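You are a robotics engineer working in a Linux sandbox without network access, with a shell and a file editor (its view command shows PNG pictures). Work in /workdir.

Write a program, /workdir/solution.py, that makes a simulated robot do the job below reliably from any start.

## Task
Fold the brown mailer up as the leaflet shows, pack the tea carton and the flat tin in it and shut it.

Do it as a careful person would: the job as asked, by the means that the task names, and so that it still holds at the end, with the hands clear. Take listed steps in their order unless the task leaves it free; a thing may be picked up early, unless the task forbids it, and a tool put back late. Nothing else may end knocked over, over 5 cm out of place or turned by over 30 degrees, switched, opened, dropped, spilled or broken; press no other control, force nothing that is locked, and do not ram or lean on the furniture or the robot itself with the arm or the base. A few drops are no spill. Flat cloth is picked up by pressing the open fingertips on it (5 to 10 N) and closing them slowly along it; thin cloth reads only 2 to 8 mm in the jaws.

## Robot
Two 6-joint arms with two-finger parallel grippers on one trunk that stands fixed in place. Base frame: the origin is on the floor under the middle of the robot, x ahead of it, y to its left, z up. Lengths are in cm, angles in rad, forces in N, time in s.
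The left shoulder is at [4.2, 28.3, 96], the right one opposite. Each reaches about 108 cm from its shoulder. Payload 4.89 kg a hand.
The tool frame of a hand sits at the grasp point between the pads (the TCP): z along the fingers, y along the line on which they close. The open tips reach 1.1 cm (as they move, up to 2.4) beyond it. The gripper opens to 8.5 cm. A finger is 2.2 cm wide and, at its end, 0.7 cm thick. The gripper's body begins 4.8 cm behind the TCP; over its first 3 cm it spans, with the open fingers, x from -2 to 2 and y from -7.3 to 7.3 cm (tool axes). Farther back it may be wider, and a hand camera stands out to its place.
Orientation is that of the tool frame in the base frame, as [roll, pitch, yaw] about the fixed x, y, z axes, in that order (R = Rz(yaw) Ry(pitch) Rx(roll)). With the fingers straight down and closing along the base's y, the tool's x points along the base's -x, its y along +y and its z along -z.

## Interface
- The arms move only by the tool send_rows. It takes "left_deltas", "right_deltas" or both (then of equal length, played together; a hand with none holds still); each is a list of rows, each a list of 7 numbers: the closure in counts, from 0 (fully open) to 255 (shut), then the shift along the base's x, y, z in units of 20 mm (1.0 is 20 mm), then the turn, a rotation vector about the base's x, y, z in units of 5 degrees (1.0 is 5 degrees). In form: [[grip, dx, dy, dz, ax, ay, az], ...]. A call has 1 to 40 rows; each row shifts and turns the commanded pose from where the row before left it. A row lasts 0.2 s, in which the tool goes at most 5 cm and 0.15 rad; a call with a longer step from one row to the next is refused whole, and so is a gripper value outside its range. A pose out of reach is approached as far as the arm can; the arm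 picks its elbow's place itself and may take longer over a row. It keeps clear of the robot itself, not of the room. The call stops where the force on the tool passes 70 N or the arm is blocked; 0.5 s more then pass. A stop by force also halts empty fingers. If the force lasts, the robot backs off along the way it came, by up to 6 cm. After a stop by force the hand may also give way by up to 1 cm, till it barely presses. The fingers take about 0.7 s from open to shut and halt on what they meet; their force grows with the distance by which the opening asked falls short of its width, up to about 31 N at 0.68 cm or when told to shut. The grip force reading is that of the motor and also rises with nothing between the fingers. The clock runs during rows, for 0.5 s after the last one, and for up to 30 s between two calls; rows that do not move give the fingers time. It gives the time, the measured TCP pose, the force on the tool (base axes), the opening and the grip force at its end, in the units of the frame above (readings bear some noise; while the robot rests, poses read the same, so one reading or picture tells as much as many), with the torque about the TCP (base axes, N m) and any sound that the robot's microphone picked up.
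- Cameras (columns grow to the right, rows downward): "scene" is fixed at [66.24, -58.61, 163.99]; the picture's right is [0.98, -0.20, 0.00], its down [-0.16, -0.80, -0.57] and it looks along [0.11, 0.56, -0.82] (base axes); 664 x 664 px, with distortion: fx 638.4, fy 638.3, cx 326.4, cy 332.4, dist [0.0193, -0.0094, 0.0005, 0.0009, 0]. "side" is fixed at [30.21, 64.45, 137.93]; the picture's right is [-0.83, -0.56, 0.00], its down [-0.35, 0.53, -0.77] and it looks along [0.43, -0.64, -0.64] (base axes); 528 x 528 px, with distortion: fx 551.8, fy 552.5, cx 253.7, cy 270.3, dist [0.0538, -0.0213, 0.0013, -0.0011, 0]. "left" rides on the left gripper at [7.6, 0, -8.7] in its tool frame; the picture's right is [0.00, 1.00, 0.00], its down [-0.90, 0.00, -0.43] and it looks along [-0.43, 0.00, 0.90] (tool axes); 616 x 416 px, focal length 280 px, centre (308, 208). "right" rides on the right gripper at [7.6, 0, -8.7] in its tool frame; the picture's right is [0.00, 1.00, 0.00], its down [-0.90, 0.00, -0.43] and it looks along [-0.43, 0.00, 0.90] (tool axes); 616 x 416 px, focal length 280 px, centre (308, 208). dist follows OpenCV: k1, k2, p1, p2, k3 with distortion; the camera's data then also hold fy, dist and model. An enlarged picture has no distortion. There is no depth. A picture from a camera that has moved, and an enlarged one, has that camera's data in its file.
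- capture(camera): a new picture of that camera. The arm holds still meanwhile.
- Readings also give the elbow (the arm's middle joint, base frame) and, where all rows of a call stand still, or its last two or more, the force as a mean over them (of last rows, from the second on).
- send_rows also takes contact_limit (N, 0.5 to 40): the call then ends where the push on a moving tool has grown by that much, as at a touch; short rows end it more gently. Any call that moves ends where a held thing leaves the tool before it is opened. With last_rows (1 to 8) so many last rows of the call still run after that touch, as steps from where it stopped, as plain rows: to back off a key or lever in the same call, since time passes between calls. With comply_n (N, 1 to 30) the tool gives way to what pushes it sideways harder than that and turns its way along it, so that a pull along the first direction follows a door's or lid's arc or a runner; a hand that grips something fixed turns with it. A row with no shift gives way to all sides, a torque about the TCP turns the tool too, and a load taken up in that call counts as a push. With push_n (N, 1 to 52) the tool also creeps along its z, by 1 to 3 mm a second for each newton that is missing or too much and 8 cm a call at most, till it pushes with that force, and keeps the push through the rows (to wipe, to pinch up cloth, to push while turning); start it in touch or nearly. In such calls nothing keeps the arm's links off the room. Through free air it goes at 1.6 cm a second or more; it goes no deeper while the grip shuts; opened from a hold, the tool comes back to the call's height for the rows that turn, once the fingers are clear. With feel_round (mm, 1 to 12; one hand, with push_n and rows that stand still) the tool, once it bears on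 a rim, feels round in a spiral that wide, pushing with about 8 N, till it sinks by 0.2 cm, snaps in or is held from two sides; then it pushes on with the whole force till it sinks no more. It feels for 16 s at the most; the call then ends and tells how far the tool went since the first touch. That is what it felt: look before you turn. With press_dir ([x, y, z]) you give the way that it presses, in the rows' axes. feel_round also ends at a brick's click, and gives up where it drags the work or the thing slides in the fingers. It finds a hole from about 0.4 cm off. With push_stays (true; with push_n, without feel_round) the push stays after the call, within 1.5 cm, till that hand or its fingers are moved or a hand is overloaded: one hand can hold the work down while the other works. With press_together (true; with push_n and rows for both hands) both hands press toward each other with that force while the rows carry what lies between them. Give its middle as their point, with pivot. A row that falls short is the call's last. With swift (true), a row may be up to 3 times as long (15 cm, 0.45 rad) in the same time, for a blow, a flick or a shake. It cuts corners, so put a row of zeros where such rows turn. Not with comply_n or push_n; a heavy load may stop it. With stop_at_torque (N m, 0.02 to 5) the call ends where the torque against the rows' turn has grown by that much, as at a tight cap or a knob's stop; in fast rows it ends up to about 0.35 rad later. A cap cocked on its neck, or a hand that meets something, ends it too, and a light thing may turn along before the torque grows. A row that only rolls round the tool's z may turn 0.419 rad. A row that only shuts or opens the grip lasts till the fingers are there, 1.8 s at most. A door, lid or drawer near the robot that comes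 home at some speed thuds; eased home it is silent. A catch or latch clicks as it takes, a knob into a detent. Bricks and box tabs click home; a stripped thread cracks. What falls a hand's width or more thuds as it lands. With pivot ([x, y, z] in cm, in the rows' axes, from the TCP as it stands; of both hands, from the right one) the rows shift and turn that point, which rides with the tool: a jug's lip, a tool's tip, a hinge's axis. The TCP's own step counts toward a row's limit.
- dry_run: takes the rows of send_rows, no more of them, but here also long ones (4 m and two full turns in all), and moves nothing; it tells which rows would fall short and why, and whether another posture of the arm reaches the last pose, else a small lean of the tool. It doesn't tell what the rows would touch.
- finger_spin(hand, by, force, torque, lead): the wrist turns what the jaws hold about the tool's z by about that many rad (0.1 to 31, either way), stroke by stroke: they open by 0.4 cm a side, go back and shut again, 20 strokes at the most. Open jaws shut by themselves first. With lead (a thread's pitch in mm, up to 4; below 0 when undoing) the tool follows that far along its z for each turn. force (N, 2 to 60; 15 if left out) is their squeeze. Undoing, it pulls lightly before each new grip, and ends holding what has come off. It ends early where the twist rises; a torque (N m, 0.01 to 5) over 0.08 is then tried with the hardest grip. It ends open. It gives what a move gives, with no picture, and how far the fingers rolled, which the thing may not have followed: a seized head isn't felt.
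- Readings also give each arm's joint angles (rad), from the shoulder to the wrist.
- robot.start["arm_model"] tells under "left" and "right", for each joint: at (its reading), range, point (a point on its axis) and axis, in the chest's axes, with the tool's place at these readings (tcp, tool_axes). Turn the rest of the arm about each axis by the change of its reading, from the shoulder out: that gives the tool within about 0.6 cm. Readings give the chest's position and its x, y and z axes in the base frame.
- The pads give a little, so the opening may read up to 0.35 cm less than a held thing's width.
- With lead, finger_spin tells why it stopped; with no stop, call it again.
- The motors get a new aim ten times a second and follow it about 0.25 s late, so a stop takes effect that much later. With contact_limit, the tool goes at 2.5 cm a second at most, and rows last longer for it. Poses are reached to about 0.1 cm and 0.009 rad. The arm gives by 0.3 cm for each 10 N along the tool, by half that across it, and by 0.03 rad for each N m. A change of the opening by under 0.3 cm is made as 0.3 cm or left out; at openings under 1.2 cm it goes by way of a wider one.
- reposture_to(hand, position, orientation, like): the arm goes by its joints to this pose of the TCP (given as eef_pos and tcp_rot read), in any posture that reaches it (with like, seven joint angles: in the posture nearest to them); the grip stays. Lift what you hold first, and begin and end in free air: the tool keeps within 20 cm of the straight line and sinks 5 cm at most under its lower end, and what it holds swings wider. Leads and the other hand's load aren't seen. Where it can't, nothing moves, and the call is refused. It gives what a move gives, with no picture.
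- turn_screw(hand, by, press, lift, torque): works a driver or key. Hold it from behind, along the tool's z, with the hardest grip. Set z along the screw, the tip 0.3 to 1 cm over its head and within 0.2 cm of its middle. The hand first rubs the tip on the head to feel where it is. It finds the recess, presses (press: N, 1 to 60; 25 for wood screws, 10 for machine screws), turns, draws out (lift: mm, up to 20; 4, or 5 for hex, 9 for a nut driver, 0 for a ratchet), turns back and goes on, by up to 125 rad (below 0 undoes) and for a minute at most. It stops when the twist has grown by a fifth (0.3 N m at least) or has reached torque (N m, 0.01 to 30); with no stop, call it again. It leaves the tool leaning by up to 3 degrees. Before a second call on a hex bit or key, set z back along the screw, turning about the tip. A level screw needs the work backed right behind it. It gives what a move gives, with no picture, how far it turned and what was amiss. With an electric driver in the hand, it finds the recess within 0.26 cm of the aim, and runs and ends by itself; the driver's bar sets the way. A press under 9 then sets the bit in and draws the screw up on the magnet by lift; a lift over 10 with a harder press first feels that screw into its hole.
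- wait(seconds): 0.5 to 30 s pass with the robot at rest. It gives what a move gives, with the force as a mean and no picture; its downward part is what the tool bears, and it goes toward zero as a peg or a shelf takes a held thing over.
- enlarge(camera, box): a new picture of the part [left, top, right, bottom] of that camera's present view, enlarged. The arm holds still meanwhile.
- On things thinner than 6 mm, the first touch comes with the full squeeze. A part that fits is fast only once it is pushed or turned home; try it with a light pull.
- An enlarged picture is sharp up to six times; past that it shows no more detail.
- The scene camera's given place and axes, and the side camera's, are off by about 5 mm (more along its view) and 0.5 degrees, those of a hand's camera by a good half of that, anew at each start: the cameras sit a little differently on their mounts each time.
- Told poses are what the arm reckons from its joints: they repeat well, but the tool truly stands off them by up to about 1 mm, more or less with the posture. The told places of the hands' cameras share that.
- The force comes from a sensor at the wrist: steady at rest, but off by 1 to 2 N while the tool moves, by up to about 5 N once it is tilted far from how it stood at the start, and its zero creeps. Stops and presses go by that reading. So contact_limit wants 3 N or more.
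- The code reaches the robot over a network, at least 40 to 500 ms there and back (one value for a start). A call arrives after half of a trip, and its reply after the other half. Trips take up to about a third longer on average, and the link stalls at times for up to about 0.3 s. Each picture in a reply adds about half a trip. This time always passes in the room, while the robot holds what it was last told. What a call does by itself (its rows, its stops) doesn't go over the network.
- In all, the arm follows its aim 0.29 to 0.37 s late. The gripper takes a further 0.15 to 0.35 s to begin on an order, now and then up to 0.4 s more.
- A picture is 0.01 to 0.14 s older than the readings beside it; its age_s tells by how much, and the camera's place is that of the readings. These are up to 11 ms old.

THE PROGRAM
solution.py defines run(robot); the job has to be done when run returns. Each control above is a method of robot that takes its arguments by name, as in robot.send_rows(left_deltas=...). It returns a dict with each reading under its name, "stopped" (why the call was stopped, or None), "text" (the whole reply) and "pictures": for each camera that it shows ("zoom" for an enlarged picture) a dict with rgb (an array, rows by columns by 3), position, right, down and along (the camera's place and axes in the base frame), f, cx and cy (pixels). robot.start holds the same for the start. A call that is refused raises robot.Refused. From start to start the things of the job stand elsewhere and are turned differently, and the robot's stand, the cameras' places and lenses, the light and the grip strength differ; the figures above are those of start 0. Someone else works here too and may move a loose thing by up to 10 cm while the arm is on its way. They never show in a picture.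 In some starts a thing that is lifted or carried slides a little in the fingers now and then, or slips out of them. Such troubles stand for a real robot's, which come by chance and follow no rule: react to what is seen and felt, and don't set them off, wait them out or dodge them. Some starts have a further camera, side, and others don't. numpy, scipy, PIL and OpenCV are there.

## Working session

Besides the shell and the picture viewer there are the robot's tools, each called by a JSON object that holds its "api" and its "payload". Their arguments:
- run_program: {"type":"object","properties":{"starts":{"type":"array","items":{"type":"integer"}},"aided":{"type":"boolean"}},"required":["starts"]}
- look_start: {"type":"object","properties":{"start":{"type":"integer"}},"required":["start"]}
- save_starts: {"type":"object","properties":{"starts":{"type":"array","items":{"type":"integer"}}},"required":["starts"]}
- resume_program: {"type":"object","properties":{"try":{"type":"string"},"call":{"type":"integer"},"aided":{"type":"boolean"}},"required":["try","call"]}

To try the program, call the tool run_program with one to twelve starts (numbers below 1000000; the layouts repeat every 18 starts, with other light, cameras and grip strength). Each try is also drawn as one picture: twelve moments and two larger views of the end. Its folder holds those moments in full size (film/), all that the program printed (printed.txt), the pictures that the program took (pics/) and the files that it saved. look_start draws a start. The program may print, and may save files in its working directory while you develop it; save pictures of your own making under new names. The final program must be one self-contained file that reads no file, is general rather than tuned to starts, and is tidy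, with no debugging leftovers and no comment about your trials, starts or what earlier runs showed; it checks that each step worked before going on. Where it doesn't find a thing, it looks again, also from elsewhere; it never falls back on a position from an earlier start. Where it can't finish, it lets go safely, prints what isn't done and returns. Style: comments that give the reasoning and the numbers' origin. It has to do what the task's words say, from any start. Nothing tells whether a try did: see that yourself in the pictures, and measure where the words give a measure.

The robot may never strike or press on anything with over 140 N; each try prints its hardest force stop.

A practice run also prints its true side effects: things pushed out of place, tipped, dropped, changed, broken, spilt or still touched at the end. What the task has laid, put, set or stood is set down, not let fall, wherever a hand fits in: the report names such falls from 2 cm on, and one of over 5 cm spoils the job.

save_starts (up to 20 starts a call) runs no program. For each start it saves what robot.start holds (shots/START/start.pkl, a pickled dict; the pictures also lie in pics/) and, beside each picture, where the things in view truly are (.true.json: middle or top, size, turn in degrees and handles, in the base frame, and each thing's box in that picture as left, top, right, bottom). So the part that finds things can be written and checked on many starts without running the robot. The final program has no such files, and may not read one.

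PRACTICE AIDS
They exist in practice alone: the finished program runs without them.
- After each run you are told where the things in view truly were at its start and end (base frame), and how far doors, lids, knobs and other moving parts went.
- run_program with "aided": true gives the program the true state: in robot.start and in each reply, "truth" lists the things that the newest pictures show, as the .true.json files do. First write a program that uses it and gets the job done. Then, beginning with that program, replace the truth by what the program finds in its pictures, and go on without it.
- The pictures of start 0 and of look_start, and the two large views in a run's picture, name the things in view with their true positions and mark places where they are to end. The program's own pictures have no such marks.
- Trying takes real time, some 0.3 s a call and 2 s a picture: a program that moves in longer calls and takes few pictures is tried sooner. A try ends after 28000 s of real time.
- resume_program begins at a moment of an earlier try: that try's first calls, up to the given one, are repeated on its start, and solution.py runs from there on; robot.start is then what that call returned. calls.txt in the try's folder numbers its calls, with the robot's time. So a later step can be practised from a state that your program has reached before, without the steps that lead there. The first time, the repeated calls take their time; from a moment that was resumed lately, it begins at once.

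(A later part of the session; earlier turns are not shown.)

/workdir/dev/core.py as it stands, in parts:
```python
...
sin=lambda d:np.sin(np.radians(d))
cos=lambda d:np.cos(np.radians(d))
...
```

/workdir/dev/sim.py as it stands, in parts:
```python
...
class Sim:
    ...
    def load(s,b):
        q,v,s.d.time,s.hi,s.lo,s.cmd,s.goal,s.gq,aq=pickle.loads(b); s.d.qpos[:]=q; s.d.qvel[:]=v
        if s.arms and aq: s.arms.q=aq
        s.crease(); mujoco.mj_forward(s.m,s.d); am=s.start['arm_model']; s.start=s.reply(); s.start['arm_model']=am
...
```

```bash
cd /workdir; for d in runs/014_*; do echo $d; grep -v STOP $d/log.txt | cut -c1-170; done
```

```text
runs/014_start1
14 front face N=11 fz=3.9 z=-0.09 k=0.56: tip(-10.1 6.0 0.3) w3.1 F(-9.5 1.3 5.5) H(-2.1 -4.1 25.6) box(0.0 0.0 -0.0 0.0) 
15    14: tip(-9.9 6.0 1.4) w3.1 F(-7.3 3.5 -1.4) H(-1.4 -4.4 25.1) box(0.1 0.0 -1.0 0.0) FW=10
17    top: tip(-8.7 6.0 3.6) w3.0 F(0.1 1.1 -0.4) H(-1.5 -4.2 25.1) box(0.1 0.0 -1.0 0.0) 
18    set: tip(-10.4 5.9 9.7) w3.0 F(-0.4 0.7 0.0) H(-1.1 -4.4 24.7) box(0.1 0.0 -1.0 0.0) 
29 inner face N=8 fz=3.8 z=-0.09 k=0.32: tip(0.0 20.5 0.4) w3.1 F(0.6 8.3 2.0) H(-0.8 -1.5 17.0) box(0.1 0.0 -0.0 0.0) 
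30    14: tip(0.0 20.3 1.9) w3.1 F(-0.7 8.1 1.1) H(-0.8 -1.9 16.7) box(0.0 0.0 -0.0 0.0) LIW=7 LWT=7
32    top: tip(0.0 19.3 4.1) w3.1 F(-0.8 7.6 2.9) H(-0.6 -1.7 16.8) box(0.0 0.0 -0.0 0.0) LIW=20 LWT=15
34    set: tip(0.0 20.6 10.0) w3.0 F(0.1 -0.2 -0.5) H(-0.4 -1.7 16.6) box(0.0 0.0 -0.0 0.0) LIW=4
46 inner face N=5 fz=3.1 z=-0.11 k=0.20: tip(-0.0 20.5 0.3) w3.1 F(-0.9 9.2 2.5) H(-2.2 -0.2 23.0) box(0.0 0.0 -0.2 0.0) 
47    14: tip(0.0 20.3 1.8) w3.1 F(-0.8 8.1 0.7) H(-2.3 -0.6 23.1) box(0.0 0.0 -0.2 0.0) RIW=7 RWT=7
49    top: tip(0.0 19.3 4.0) w3.1 F(1.1 8.7 2.7) H(-2.1 -0.5 22.9) box(0.0 0.0 -0.2 0.0) RIW=21 RWT=14
50    set: tip(0.0 20.5 9.9) w3.0 F(-0.3 0.3 -0.3) H(-1.9 -0.6 22.9) box(0.0 0.0 -0.2 0.0) RIW=4
runs/014_start10
17 front face N=21 fz=5.1 z=-0.05 k=2.50: tip(-8.3 6.1 0.4) w3.2 F(-14.4 4.7 4.9) H(2.8 -5.9 25.2) box(1.5 -0.5 -3.8 0.0) 
18    14: tip(-7.7 6.0 1.2) w3.0 F(-0.2 -0.1 0.3) H(3.0 -6.0 24.7) box(1.6 -0.6 -3.8 0.0) 
20    top: tip(-7.1 6.0 2.4) w3.0 F(0.1 -0.0 0.1) H(3.0 -6.0 25.1) box(1.6 -0.6 -3.8 0.0) 
22    set: tip(-10.3 5.9 9.8) w3.0 F(0.4 0.0 0.0) H(3.0 -6.5 25.0) box(1.6 -0.6 -3.8 0.0) 
33 inner face N=15 fz=2.8 z=-0.12 k=0.60: tip(-0.1 20.4 0.3) w3.2 F(-0.6 13.8 1.6) H(-4.1 -5.2 24.3) box(0.1 -0.1 0.4 0.0) 
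35    14: tip(-0.1 20.1 1.7) w3.2 F(2.7 13.2 2.0) H(-4.3 -5.5 24.4) box(0.1 -0.1 0.4 0.0) LIW=7 LWT=6
37    top: tip(-0.0 19.2 3.9) w3.2 F(1.2 12.4 6.1) H(-4.0 -5.6 24.0) box(0.1 -0.1 0.4 0.0) LIW=21 LWT=13
38    set: tip(-0.1 20.6 10.0) w3.0 F(-0.4 0.1 -0.4) H(-3.7 -5.5 24.1) box(0.1 -0.1 0.4 0.0) LIW=4
50 inner face N=9 fz=3.9 z=-0.09 k=0.36: tip(0.0 20.5 0.3) w3.1 F(0.2 9.5 1.5) H(-1.8 -1.9 18.8) box(0.0 0.0 0.1 0.0) 
52    14: tip(0.0 20.3 1.8) w3.1 F(1.6 9.6 0.8) H(-2.3 -2.1 18.9) box(0.0 0.0 0.1 0.0) RIW=7 RWT=7
54    top: tip(0.0 19.3 4.0) w3.1 F(-0.2 8.8 3.4) H(-2.1 -2.3 18.4) box(0.0 0.0 0.1 0.0) RIW=20 RWT=15
55    set: tip(-0.0 20.5 9.9) w3.0 F(0.2 1.2 -0.8) H(-1.5 -1.6 18.4) box(0.0 0.0 0.1 0.0) RIW=3
runs/014_start14
21 front back N=21 fz=4.4 z=-0.07 k=2.82: tip(-10.2 6.1 -0.0) w0.0 F(-13.6 4.1 4.2) H(5.4 -5.6 21.8) box(1.7 -0.3 -3.9 0.0) 
23    14: tip(-10.1 6.2 0.6) w0.0 F(-10.5 5.3 -0.8) H(6.1 -5.0 21.5) box(1.8 -0.3 -3.9 0.0) FW=6
25    top: tip(-9.1 6.0 1.9) w0.0 F(0.0 0.0 -0.4) H(6.3 -4.0 21.4) box(1.9 -0.3 -4.9 0.0) 
27    set: tip(-12.7 6.0 9.4) w0.0 F(0.1 0.1 -0.4) H(6.1 -3.9 21.9) box(1.9 -0.3 -4.9 0.0) 
42 inner back N=15 fz=1.8 z=-0.16 k=0.75: tip(-0.0 22.5 -0.0) w0.0 F(1.3 15.1 0.6) H(-0.7 -5.8 19.4) box(0.1 -0.1 -0.1 0.0) 
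44    14: tip(-0.0 22.3 1.5) w0.0 F(0.4 13.5 2.3) H(-0.4 -5.9 19.3) box(0.1 -0.1 -0.1 0.0) LIW=8 LWT=6
46    top: tip(-0.0 21.3 3.6) w0.0 F(-0.1 12.3 5.8) H(-0.1 -5.7 18.8) box(0.1 -0.1 -0.1 0.0) LIW=22 LWT=13
48    set: tip(-0.0 22.7 9.6) w0.0 F(0.6 -0.1 -0.4) H(-0.2 -5.0 19.0) box(0.1 -0.1 -0.1 0.0) LIW=5
63 inner back N=9 fz=5.5 z=-0.03 k=0.36: tip(-0.0 22.7 -0.1) w0.0 F(1.7 7.9 2.3) H(-3.9 1.4 20.7) box(0.0 0.0 0.3 0.0) 
65    14: tip(-0.0 22.5 1.4) w0.0 F(0.7 7.7 0.8) H(-3.5 -0.3 21.4) box(0.1 0.1 0.3 0.0) RIW=7 RWT=6
67    top: tip(-0.0 21.5 3.6) w0.0 F(2.3 7.6 3.1) H(-2.9 -0.4 21.3) box(0.1 0.1 0.3 0.0) RIW=20 RWT=15
69    set: tip(-0.1 22.8 9.5) w0.0 F(0.7 -0.3 -0.2) H(-2.9 -0.4 21.5) box(0.1 0.1 0.3 0.0) RIW=4
runs/014_start4
17 front face N=16 fz=4.5 z=-0.07 k=1.50: tip(-6.6 6.0 0.3) w8.6 F(-13.4 3.5 3.8) H(1.1 -4.2 26.3) box(0.7 -0.2 -1.8 0.0) 
19    14: tip(-6.4 6.0 1.2) w8.6 F(-11.8 3.5 -1.0) H(2.1 -4.6 25.9) box(0.8 -0.2 -1.8 0.0) FW=8
21    top: tip(-5.2 5.9 3.0) w8.5 F(-0.2 0.0 -0.4) H(2.7 -4.0 26.4) box(0.9 -0.2 -2.8 0.0) FW=4
22    set: tip(-7.8 5.9 9.7) w8.5 F(-0.1 0.5 0.0) H(3.0 -4.4 26.0) box(0.9 -0.2 -2.8 0.0) FW=4
34 inner face N=11 fz=4.0 z=-0.08 k=0.44: tip(0.0 20.5 0.4) w3.1 F(0.4 10.8 0.8) H(-1.1 -1.0 19.1) box(-0.1 -0.0 -0.4 0.0) FW=4
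36    14: tip(0.0 20.3 1.9) w3.1 F(-0.1 9.6 1.3) H(-1.3 -1.6 19.3) box(-0.1 -0.1 -0.4 0.0) FW=4 LIW=7 LWT=6
38    top: tip(0.0 19.3 4.1) w3.1 F(-1.1 9.2 3.7) H(-0.8 -1.6 18.6) box(-0.1 -0.1 -0.4 0.0) FW=4 LIW=21 LWT=14
39    set: tip(-0.1 20.5 10.0) w3.0 F(-0.4 0.5 -0.4) H(-1.0 -1.4 19.0) box(-0.1 -0.1 -0.4 0.0) FW=4 LIW=4
52 inner face N=7 fz=3.6 z=-0.10 k=0.28: tip(-0.1 20.5 0.3) w3.1 F(-1.0 6.5 3.3) H(-6.0 -0.7 23.2) box(0.0 0.0 0.2 0.0) FW=4
54    14: tip(-0.0 20.3 1.8) w3.1 F(-0.2 5.5 -0.2) H(-6.0 -1.1 23.4) box(0.0 0.0 0.2 0.0) FW=4 RIW=7 RWT=7
56    top: tip(-0.0 19.3 3.9) w3.1 F(0.5 6.1 1.9) H(-6.0 -1.3 23.6) box(0.0 0.0 0.2 0.0) FW=4 RIW=20 RWT=15
57    set: tip(-0.0 20.6 10.0) w3.0 F(-0.0 -0.3 -0.3) H(-5.4 -1.1 23.1) box(0.1 0.0 0.2 0.0) FW=4 RIW=3
runs/014_start6
19 front back N=16 fz=4.3 z=-0.07 k=1.71: tip(-11.3 6.1 -0.0) w0.0 F(-11.8 3.8 3.8) H(0.8 -2.9 23.7) box(0.7 -0.3 -2.0 0.0) 
21    14: tip(-11.1 6.2 0.9) w0.0 F(-9.0 3.8 -0.8) H(0.8 -2.5 23.6) box(0.8 -0.3 -3.0 0.0) FW=8
23    top: tip(-10.5 6.2 2.5) w0.0 F(-12.4 3.2 1.7) H(1.5 -2.9 22.4) box(1.0 -0.3 -3.0 0.0) FW=24
25    set: tip(-12.6 6.1 9.4) w0.0 F(-1.1 0.3 -0.4) H(1.0 -3.1 22.8) box(1.0 -0.3 -3.0 0.0) FW=6
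39 inner back N=11 fz=5.1 z=-0.05 k=0.53: tip(-0.1 22.6 -0.0) w0.0 F(-1.1 11.8 4.7) H(-6.1 -2.8 21.3) box(0.1 -0.0 -0.0 0.0) FW=6
41    14: tip(-0.0 22.4 1.4) w0.0 F(-2.1 10.8 2.1) H(-4.6 -3.1 22.5) box(0.1 -0.0 -0.0 0.0) FW=6 LIW=7 LWT=6
43    top: tip(-0.1 21.5 3.5) w0.0 F(-1.3 11.6 5.8) H(-4.4 -3.1 21.9) box(0.1 -0.0 -0.0 0.0) FW=6 LIW=20 LWT=14
45    set: tip(-0.1 22.8 9.6) w0.0 F(-0.0 0.4 -0.9) H(-4.6 -1.9 22.1) box(0.1 -0.0 -0.0 0.0) FW=6 LIW=4
61 inner back N=7 fz=7.7 z=0.04 k=0.52: tip(-0.0 22.6 0.0) w0.0 F(-0.9 8.1 -0.7) H(-4.0 -4.3 22.1) box(0.0 0.0 -0.0 0.0) FW=6
63    14: tip(-0.0 22.4 1.5) w0.0 F(-1.0 8.6 0.6) H(-4.0 -4.3 21.6) box(0.0 0.0 -0.0 0.0) FW=6 RIW=7 RWT=7
65    top: tip(-0.0 21.5 3.6) w0.0 F(-2.4 7.8 2.3) H(-3.8 -3.7 21.8) box(0.0 0.0 -0.0 0.0) FW=6 RIW=20 RWT=14
67    set: tip(-0.0 22.8 9.6) w0.0 F(-0.6 0.9 -0.2) H(-3.5 -4.4 21.9) box(0.0 0.0 -0.0 0.0) FW=6 RIW=4
runs/014_start8
16 front back N=11 fz=3.8 z=-0.09 k=0.80: tip(-12.1 6.1 -0.0) w0.0 F(-10.2 1.5 5.0) H(-1.9 1.5 31.1) box(0.2 -0.1 -0.2 0.0) 
18    14: tip(-11.9 6.1 1.0) w0.0 F(-9.1 0.9 -0.7) H(-1.1 0.7 30.4) box(0.2 -0.1 -1.2 0.0) FW=9
20    top: tip(-10.8 6.0 3.0) w0.0 F(-0.6 -0.3 -0.2) H(-1.9 0.6 30.4) box(0.4 -0.1 -1.2 0.0) FW=3
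22    set: tip(-12.7 6.1 9.4) w0.0 F(-0.0 -0.3 0.7) H(-1.7 0.2 30.1) box(0.4 -0.1 -1.2 0.0) FW=3
34 inner back N=8 fz=4.8 z=-0.06 k=0.32: tip(-0.1 22.6 -0.0) w0.0 F(-2.1 7.5 3.9) H(-5.6 -0.4 23.0) box(0.1 -0.0 0.0 0.0) FW=3
36    14: tip(-0.0 22.4 1.4) w0.0 F(0.6 6.7 1.1) H(-5.1 -0.6 23.6) box(0.1 -0.0 0.0 0.0) FW=3 LIW=7 LWT=7
38    top: tip(-0.0 21.5 3.6) w0.0 F(1.3 7.8 4.5) H(-5.0 -0.3 22.9) box(0.1 -0.0 0.0 0.0) FW=3 LIW=20 LWT=15
39    set: tip(-0.0 22.8 9.6) w0.0 F(-0.1 -0.1 1.0) H(-5.4 -0.3 23.7) box(0.1 -0.0 0.0 0.0) FW=3 LIW=3
53 inner back N=5 fz=5.6 z=-0.03 k=0.20: tip(-0.0 22.7 0.0) w0.0 F(-1.1 5.9 1.2) H(-3.3 -3.4 23.2) box(0.0 0.0 -0.0 0.0) FW=3
55    14: tip(-0.0 22.5 1.5) w0.0 F(-0.5 5.6 0.4) H(-3.1 -3.2 22.9) box(0.0 0.0 -0.0 0.0) FW=3 RIW=7 RWT=7
57    top: tip(-0.0 21.6 3.6) w0.0 F(-1.9 5.6 1.2) H(-2.8 -3.1 22.7) box(0.0 0.0 -0.0 0.0) FW=3 RIW=17 RWT=18
58    set: tip(-0.1 22.7 9.6) w0.0 F(-0.2 -0.4 -0.2) H(-3.0 -3.0 23.0) box(0.0 0.0 -0.0 0.0) FW=3 RWT=2
```

```bash
cd /workdir/dev; python -c "
import pickle,glob,json,numpy as np
for n in range(18):
    T={}
    for f in glob.glob(f'../shots/{n}/pics/*.true.json'):
        for t in json.load(open(f))['things']: T[t['name']]=t
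    m=T['brown mailer']; a=np.radians(m['yaw']+90); R=np.array([[np.cos(a),np.sin(a)],[-np.sin(a),np.cos(a)]])
    o=''
    for k,t in T.items():
        if not k.startswith('brown'):
            c=t.get('centre',t.get('top')); o+=f\" {k[:4]}{(R@(np.array(c[:2])-m['centre'][:2])).round(0)}y{t['yaw']-m['yaw']-90:.0f}\"
            if n==0: print(t)
    print(n,o)
"; cat ../shots/0/pics/000_scene.true.json | python -c "
import json,sys
d=json.load(sys.stdin); print(d.keys()); print([t['name'] for t in d['things']])"
```

```text
{'name': 'tea carton', 'centre': [76.5, 32.1, 75.0], 'size': [10.0, 5.4, 2.0], 'yaw': 114.0, 'tilt': 0, 'foot_top_z': [74.0, 76.0], 'box': [343, 217, 420, 273]}
{'name': 'flat tin', 'centre': [72.8, -36.4, 74.9], 'size': [8.0, 5.0, 1.9], 'yaw': -150.0, 'tilt': 0, 'foot_top_z': [74.0, 75.9]}
0  tea [-14.  38.]y142 flat[ 15. -24.]y-122
1  tea [-2. 30.]y55 flat[ 13. -34.]y153
2  tea [-21.  31.]y173 flat[ 15. -20.]y-129 mail[28. 31.]y-53
3  tea [ 2. 34.]y157 flat[  7. -33.]y-108 mail[43. 10.]y-76
4  tea [-8. 30.]y-34 flat[ 13. -32.]y-108
dict_keys(['time_s', 'things'])
['brown mailer', 'tea carton', 'brown mailer inside', 'flat tin', 'brown mailer right inner wall', 'brown mailer right wall top', 'brown mailer right outer wall', 'brown mailer right front ear', 'brown mailer left front ear', 'brown mailer right back ear', 'brown mailer left inner wall', 'brown mailer left wall top', 'brown mailer left outer wall', 'brown mailer front wall', 'brown mailer right lid wing', 'brown mailer back wall']Traceback (most recent call last):
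  File "<string>", line 11, in <module>
    c=t.get('centre',t.get('top')); o+=f" {k[:4]}{(R@(np.array(c[:2])-m['centre'][:2])).round(0)}y{t['yaw']-m['yaw']-90:.0f}"
                                                                                                   ~^^^^^^^
KeyError: 'yaw'
```

View /workdir/pics/tops.png

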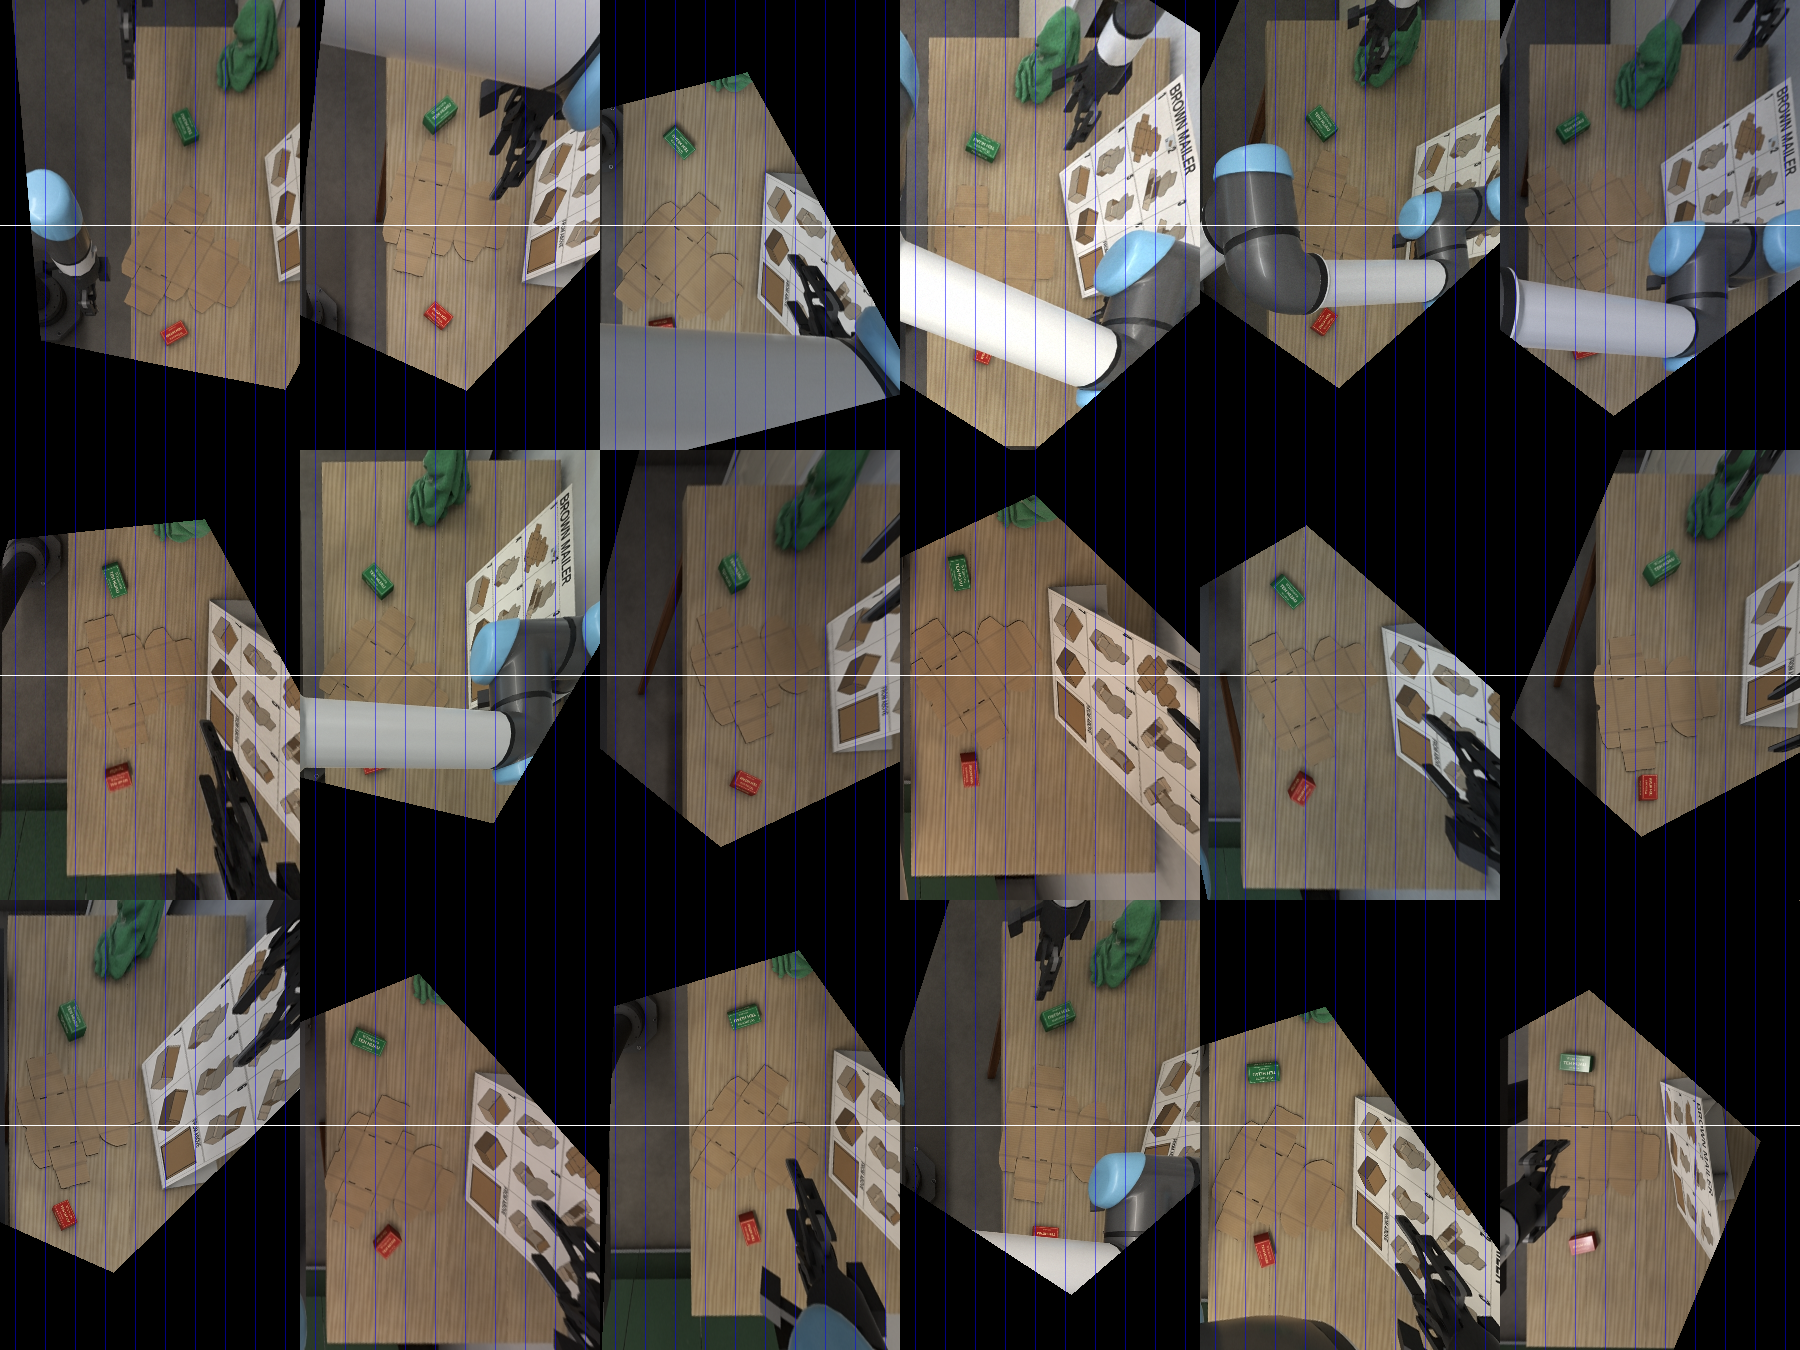

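```bash
cd /workdir; ls; ls dev; cat dev/core.py; cat dev/lay.py; cat dev/e9.py
```

```text
dev
pics
runs
shots
solution.py
start0
arms.py
core.py
e1.py
e2.py
e3.py
e4.py
e5.py
e6.py
e7.py
e8.py
e9.py
go.py
lay.py
lib0.py
out
sim.py
st1.py
t1.py
t2.py
t3.py
util.py
import time
import numpy as np, cv2
from scipy.spatial.transform import Rotation as Rot
np.set_printoptions(precision=2,suppress=True,linewidth=200)
HAND={1:'left',-1:'right'}
U,V,Z=np.eye(3)
DOWN=np.diag([-1.,1.,-1.])
sin=lambda d:np.sin(np.radians(d))
cos=lambda d:np.cos(np.radians(d))
def rot(axis,deg): return Rot.from_rotvec(np.asarray(axis,float)*np.radians(deg)).as_matrix()
def reach(w): return 1.1+np.sqrt(5.75**2-(w/2-.55)**2)-4.40
def tool(cam=0,back=0,out=0): return rot(V,back)@rot(U,-out)@rot(Z,-cam)@DOWN
def at(tip,R,w=0,x=0,y=0): return np.asarray(tip,float)-R@[x,y,reach(w)],R,w
def ramp(x,xs,ys): return float(np.interp(x,xs,ys))
def steps(a,b,d): return np.linspace(a,b,int(np.ceil(abs(b-a)/d))+1)[1:]
def shifted(pose,d,w=None): return pose[0]+np.asarray(d,float),pose[1],pose[2] if w is None else w
class Rig:
    def __init__(s,robot):
        s.robot=robot; s.r=robot.start; s.truth={}; s.note(robot.start); s.t0=time.time()
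        s.w={k:(0 if s.r[h+'_width']<.6 else min(8.5,s.r[h+'_width'])) for k,h in HAND.items()}
        s.cmd={}; s.sync(1); s.sync(-1); s.side=1; s.locate()
    def log(s,*a):
        if type(s.robot).__name__=='Sim': print(*a)
        else:
            with open('log.txt','a') as f: print(*a,file=f)
    def note(s,r):
        if 'left_eef_pos' in r: s.r=r
        s.now={t['name'].replace('brown mailer ',''):t for t in r.get('truth',[])}; s.truth.update(s.now)
    def locate(s):
        T=s.truth; m=T['brown mailer']; a=m['yaw']+90
        if 'left outer wall' in s.now and 'right outer wall' in s.now:
            d=np.array(T['left outer wall']['pivot'])-T['right outer wall']['pivot']; a2=np.degrees(np.arctan2(-d[0],d[1])); a=(a+2*a2)/3 if abs(a-a2)<2 else a2
        s.O=np.array([*m['centre'][:2],74.0]); s.B=rot(Z,a)
    def measured(s,k): h=HAND[k]; return np.array(s.r[h+'_eef_pos']),Rot.from_euler('xyz',s.r[h+'_tcp_rot']).as_matrix()
    def sync(s,k):
        p,R=s.measured(k); f=np.array(s.r[HAND[k]+'_force'])
        s.cmd[k]=(p-(R@((R.T@f)*[.015,.015,.03]) if np.linalg.norm(f)>5 else 0),R)
    def world(s,pose):
        M=np.diag([1,s.side,1]); return s.O+s.B@M@pose[0],s.B@M@pose[1]@M,pose[2]
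    def pose(s,role=1,cmd=False):
        k=role*s.side; M=np.diag([1,s.side,1]); p,R=s.cmd[k] if cmd else s.measured(k)
        return M@s.B.T@(p-s.O),M@s.B.T@R@M,s.w[k]
    def tip(s,role=1,x=0,y=0):
        p,R,w=s.pose(role); return p+R@[x,y,reach(min(8.5,s.width(role)))]
    def width(s,role=1): return s.r[HAND[role*s.side]+'_width']
    def force(s,role=1): return (s.B.T@s.r[HAND[role*s.side]+'_force'])*[1,s.side,1]
    def go(s,work=None,hold=None,v=3.0,w=0.14,rest=0,**kw):
        paths={k*s.side:[s.world(q) for q in ([p] if isinstance(p,tuple) else p)] for k,p in((1,work),(-1,hold)) if p is not None}
        return s.play(paths,v,w,rest,**kw)
    def play(s,paths,v=3.0,w=0.14,rest=0,**kw):
        rows={k:[] for k in paths}; cur={k:s.cmd[k] for k in paths}; count=lambda w:int(round(255*(1-w/8.5)))
        for i in range(max(map(len,paths.values()))):
            d={}; n=1
            for k,p in paths.items():
                P,R,o=p[min(i,len(p)-1)]
                d[k]=(P-cur[k][0],Rot.from_matrix(R@cur[k][1].T).as_rotvec(),s.w[k],o); cur[k]=(P,R); s.w[k]=o
                n=max(n,int(np.ceil(np.linalg.norm(d[k][0])/v-1e-6)),int(np.ceil(np.linalg.norm(d[k][1])/w-1e-6)))
            for k,(dp,dr,w0,w1) in d.items():
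                rows[k]+=[[count(w0+(w1-w0)*(j+1)/n),*map(float,dp/n/2),*map(float,np.degrees(dr)/n/5)] for j in range(n)]
        for k in paths: rows[k]+=[[count(s.w[k]),0,0,0,0,0,0]]*rest
        for a in range(0,len(rows[k]),40):
            r=s.robot.send_rows(**{HAND[k]+'_deltas':rows[k][a:a+40] for k in paths},**kw); s.note(r)
            extra=[l for l in r['text'].split('\n') if l and not l.startswith(('clock','left_','right_','chest','left joints','right joints'))]
            if r['stopped']:
                s.log('STOP',r['stopped']); s.sync(1); s.sync(-1)
                if 'left the tool' in r['stopped']: return s.play({k:p[-1:] for k,p in paths.items()},v,w,rest,**kw)
                return False
            if extra: s.log('TEXT',extra)
        s.cmd.update(cur)
        for k in paths:
            if np.linalg.norm(s.measured(k)[0]-s.cmd[k][0])>.6+.04*np.linalg.norm(r[HAND[k]+'_force']): s.log('SHORT',HAND[k],s.measured(k)[0]-s.cmd[k][0]); s.sync(k)
        return True
    def snap(s,cam,P=None,rad=20):
        if type(s.robot).__name__=='Sim': return
        if P is None: r=s.robot.capture(camera=cam); s.note(r); return r['pictures'][cam]
        c=s.__dict__.get('c_'+cam) or s.robot.start.get('pictures',{}).get(cam) or s.snap(cam); s.__dict__['c_'+cam]=c
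        d=s.O+s.B@(np.array(P)*[1,s.side,1])-c['position']; z=d@c['along']; u=c['f']*(d@c['right'])/z+c['cx']; v=c['f']*(d@c['down'])/z+c['cy']; k=c['f']*rad/z
        hh,ww=c['rgb'].shape[:2]
        r=s.robot.enlarge(camera=cam,box=[int(max(0,u-k)),int(max(0,v-k)),int(min(ww,u+k)),int(min(hh,v+k))]); s.note(r); return r['pictures']['zoom']
    def rep(s,tag,role=1):
        sh=lambda n:''.join(w[0] for w in n.split()).upper().replace('LLW','LWG').replace('RLW','RWG'); m=s.truth['brown mailer']; f=lambda a:'('+' '.join('%.1f'%x for x in a)+')'
        d=s.B.T@(np.array(m['centre'])-s.O); dy=m['yaw']+90-np.degrees(np.arctan2(s.B[1,0],s.B[0,0]))
        s.log(f"{s.r['clock']:.0f} {tag}: tip{f(s.tip(role))} w{s.width(role):.1f} F{f(s.force(role))} H{f(s.force(-role))} box{f([d[0],d[1],dy,m['tilt']])}",' '.join(f"{sh(n)}={t['now']:.0f}" for n,t in sorted(s.now.items()) if 'now' in t and abs(t['now'])>=1.5))
        if type(s.robot).__name__=='Sim': s.robot.shot(tag)
LAY=[(70.8,-8.4),(55.7,5.3),(38.3,-9.6),(37.3,-9.6),(54.2,1.5),(37.6,-1),(55,-3.1),(37.8,2.3),(59.3,-.6),(34.8,-1.6),(44.9,-6.5),(58.9,-9.8),(34.8,2.5),(37.8,-13.1),(60.4,-.8),(60.3,-3),(35,-14.7),(39.4,-8.7)]
def lay(g): return int(np.argmin(np.linalg.norm(np.array(LAY)-g.O[:2],axis=1)))
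def lift(g,tag,H,d,r,kind,N,w=3,top=35):
    """H hinge point, d unit direction from the edge to the hinge"""
    H=np.array(H,float); ax=np.cross(Z,d); base=tool(cam=90) if abs(d[0])>.5 else tool(cam=0); sg=np.sign(base[:,1]@d)
    lean=np.degrees(np.arcsin(.5/w)) if kind=='face' else 0; R=rot(ax,-lean)@base
    def P(a,r,z):
        p=H-d*r*cos(a)+Z*(r*sin(a)+z)
        return at(p+Z*.75*sin(lean),R,w,0,-sg*w/2) if kind=='face' else at(p,R,0,0,sg*.75)
    g.go([P(0,r+.8,9),P(0,r+.8,.6)],v=4); f0=g.force(); g.go(P(0,r+.8,-.2),v=.5,rest=2); fz=(g.force()-f0)[2]; z=-.2+max(0,fz-.5)/30
    k=N*.04; g.go([P(0,r+.8,z),P(0,r-k,z)],v=.6)
    for i in range(4):
        f=-(g.force()-f0)@d
        if f>N-1.5: break
        k+=(N-f)*.05; g.go(P(0,r-k,z),v=.5)
    g.rep(f'{tag} {kind} N={N} fz={fz:.1f} z={z:.2f} k={k:.2f}')
    g.go([P(a,r-k,z) for a in steps(0,14,4)],v=.5); g.rep('   14')
    g.go([P(a,r-k,z) for a in steps(14,top,5)],v=.8); g.rep('   top')
    g.go([P(top,r+1.5,z),P(top,r+1.5,z+5)],v=2); g.rep('   set')
def run(robot):
    g=Rig(robot); n=lay(g); kind,N={1:('face',11),4:('face',16),6:('back',16),8:('back',11),10:('face',21),14:('back',21)}[n]
    Rh=tool(cam=-90,out=-25); PH=lambda u,v,z:at((u,v,z),Rh,8.5,1.1)
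    g.go(at((-12,5,16),tool(cam=90)),v=4.5); g.go(hold=[PH(0,-2,14),PH(0,-2,1.2)],v=4.5); g.go(hold=PH(0,-2,-1.0),v=.7)
    g.locate(); lift(g,'front',(-5.55,6,0),U,6.25,kind,N,8.5 if n==4 else 3)
    for side in(1,-1):
        g.go(at((0,22,18),tool()),PH(0,-2,5),v=4.5); g.side=side
        if side<0: g.go(hold=PH(0,-2,16),work=at((0,22,18),tool()),v=4.5)
        g.locate(); g.go(hold=[PH(0,10,6),PH(0,10,1)],v=4.5); g.go(hold=PH(0,10,-.7),v=.7)
        lift(g,'inner',(0,15.4,0),-V,6.6,kind,round(N*(.7 if side>0 else .45)))
    g.go(hold=PH(0,10,5))
```

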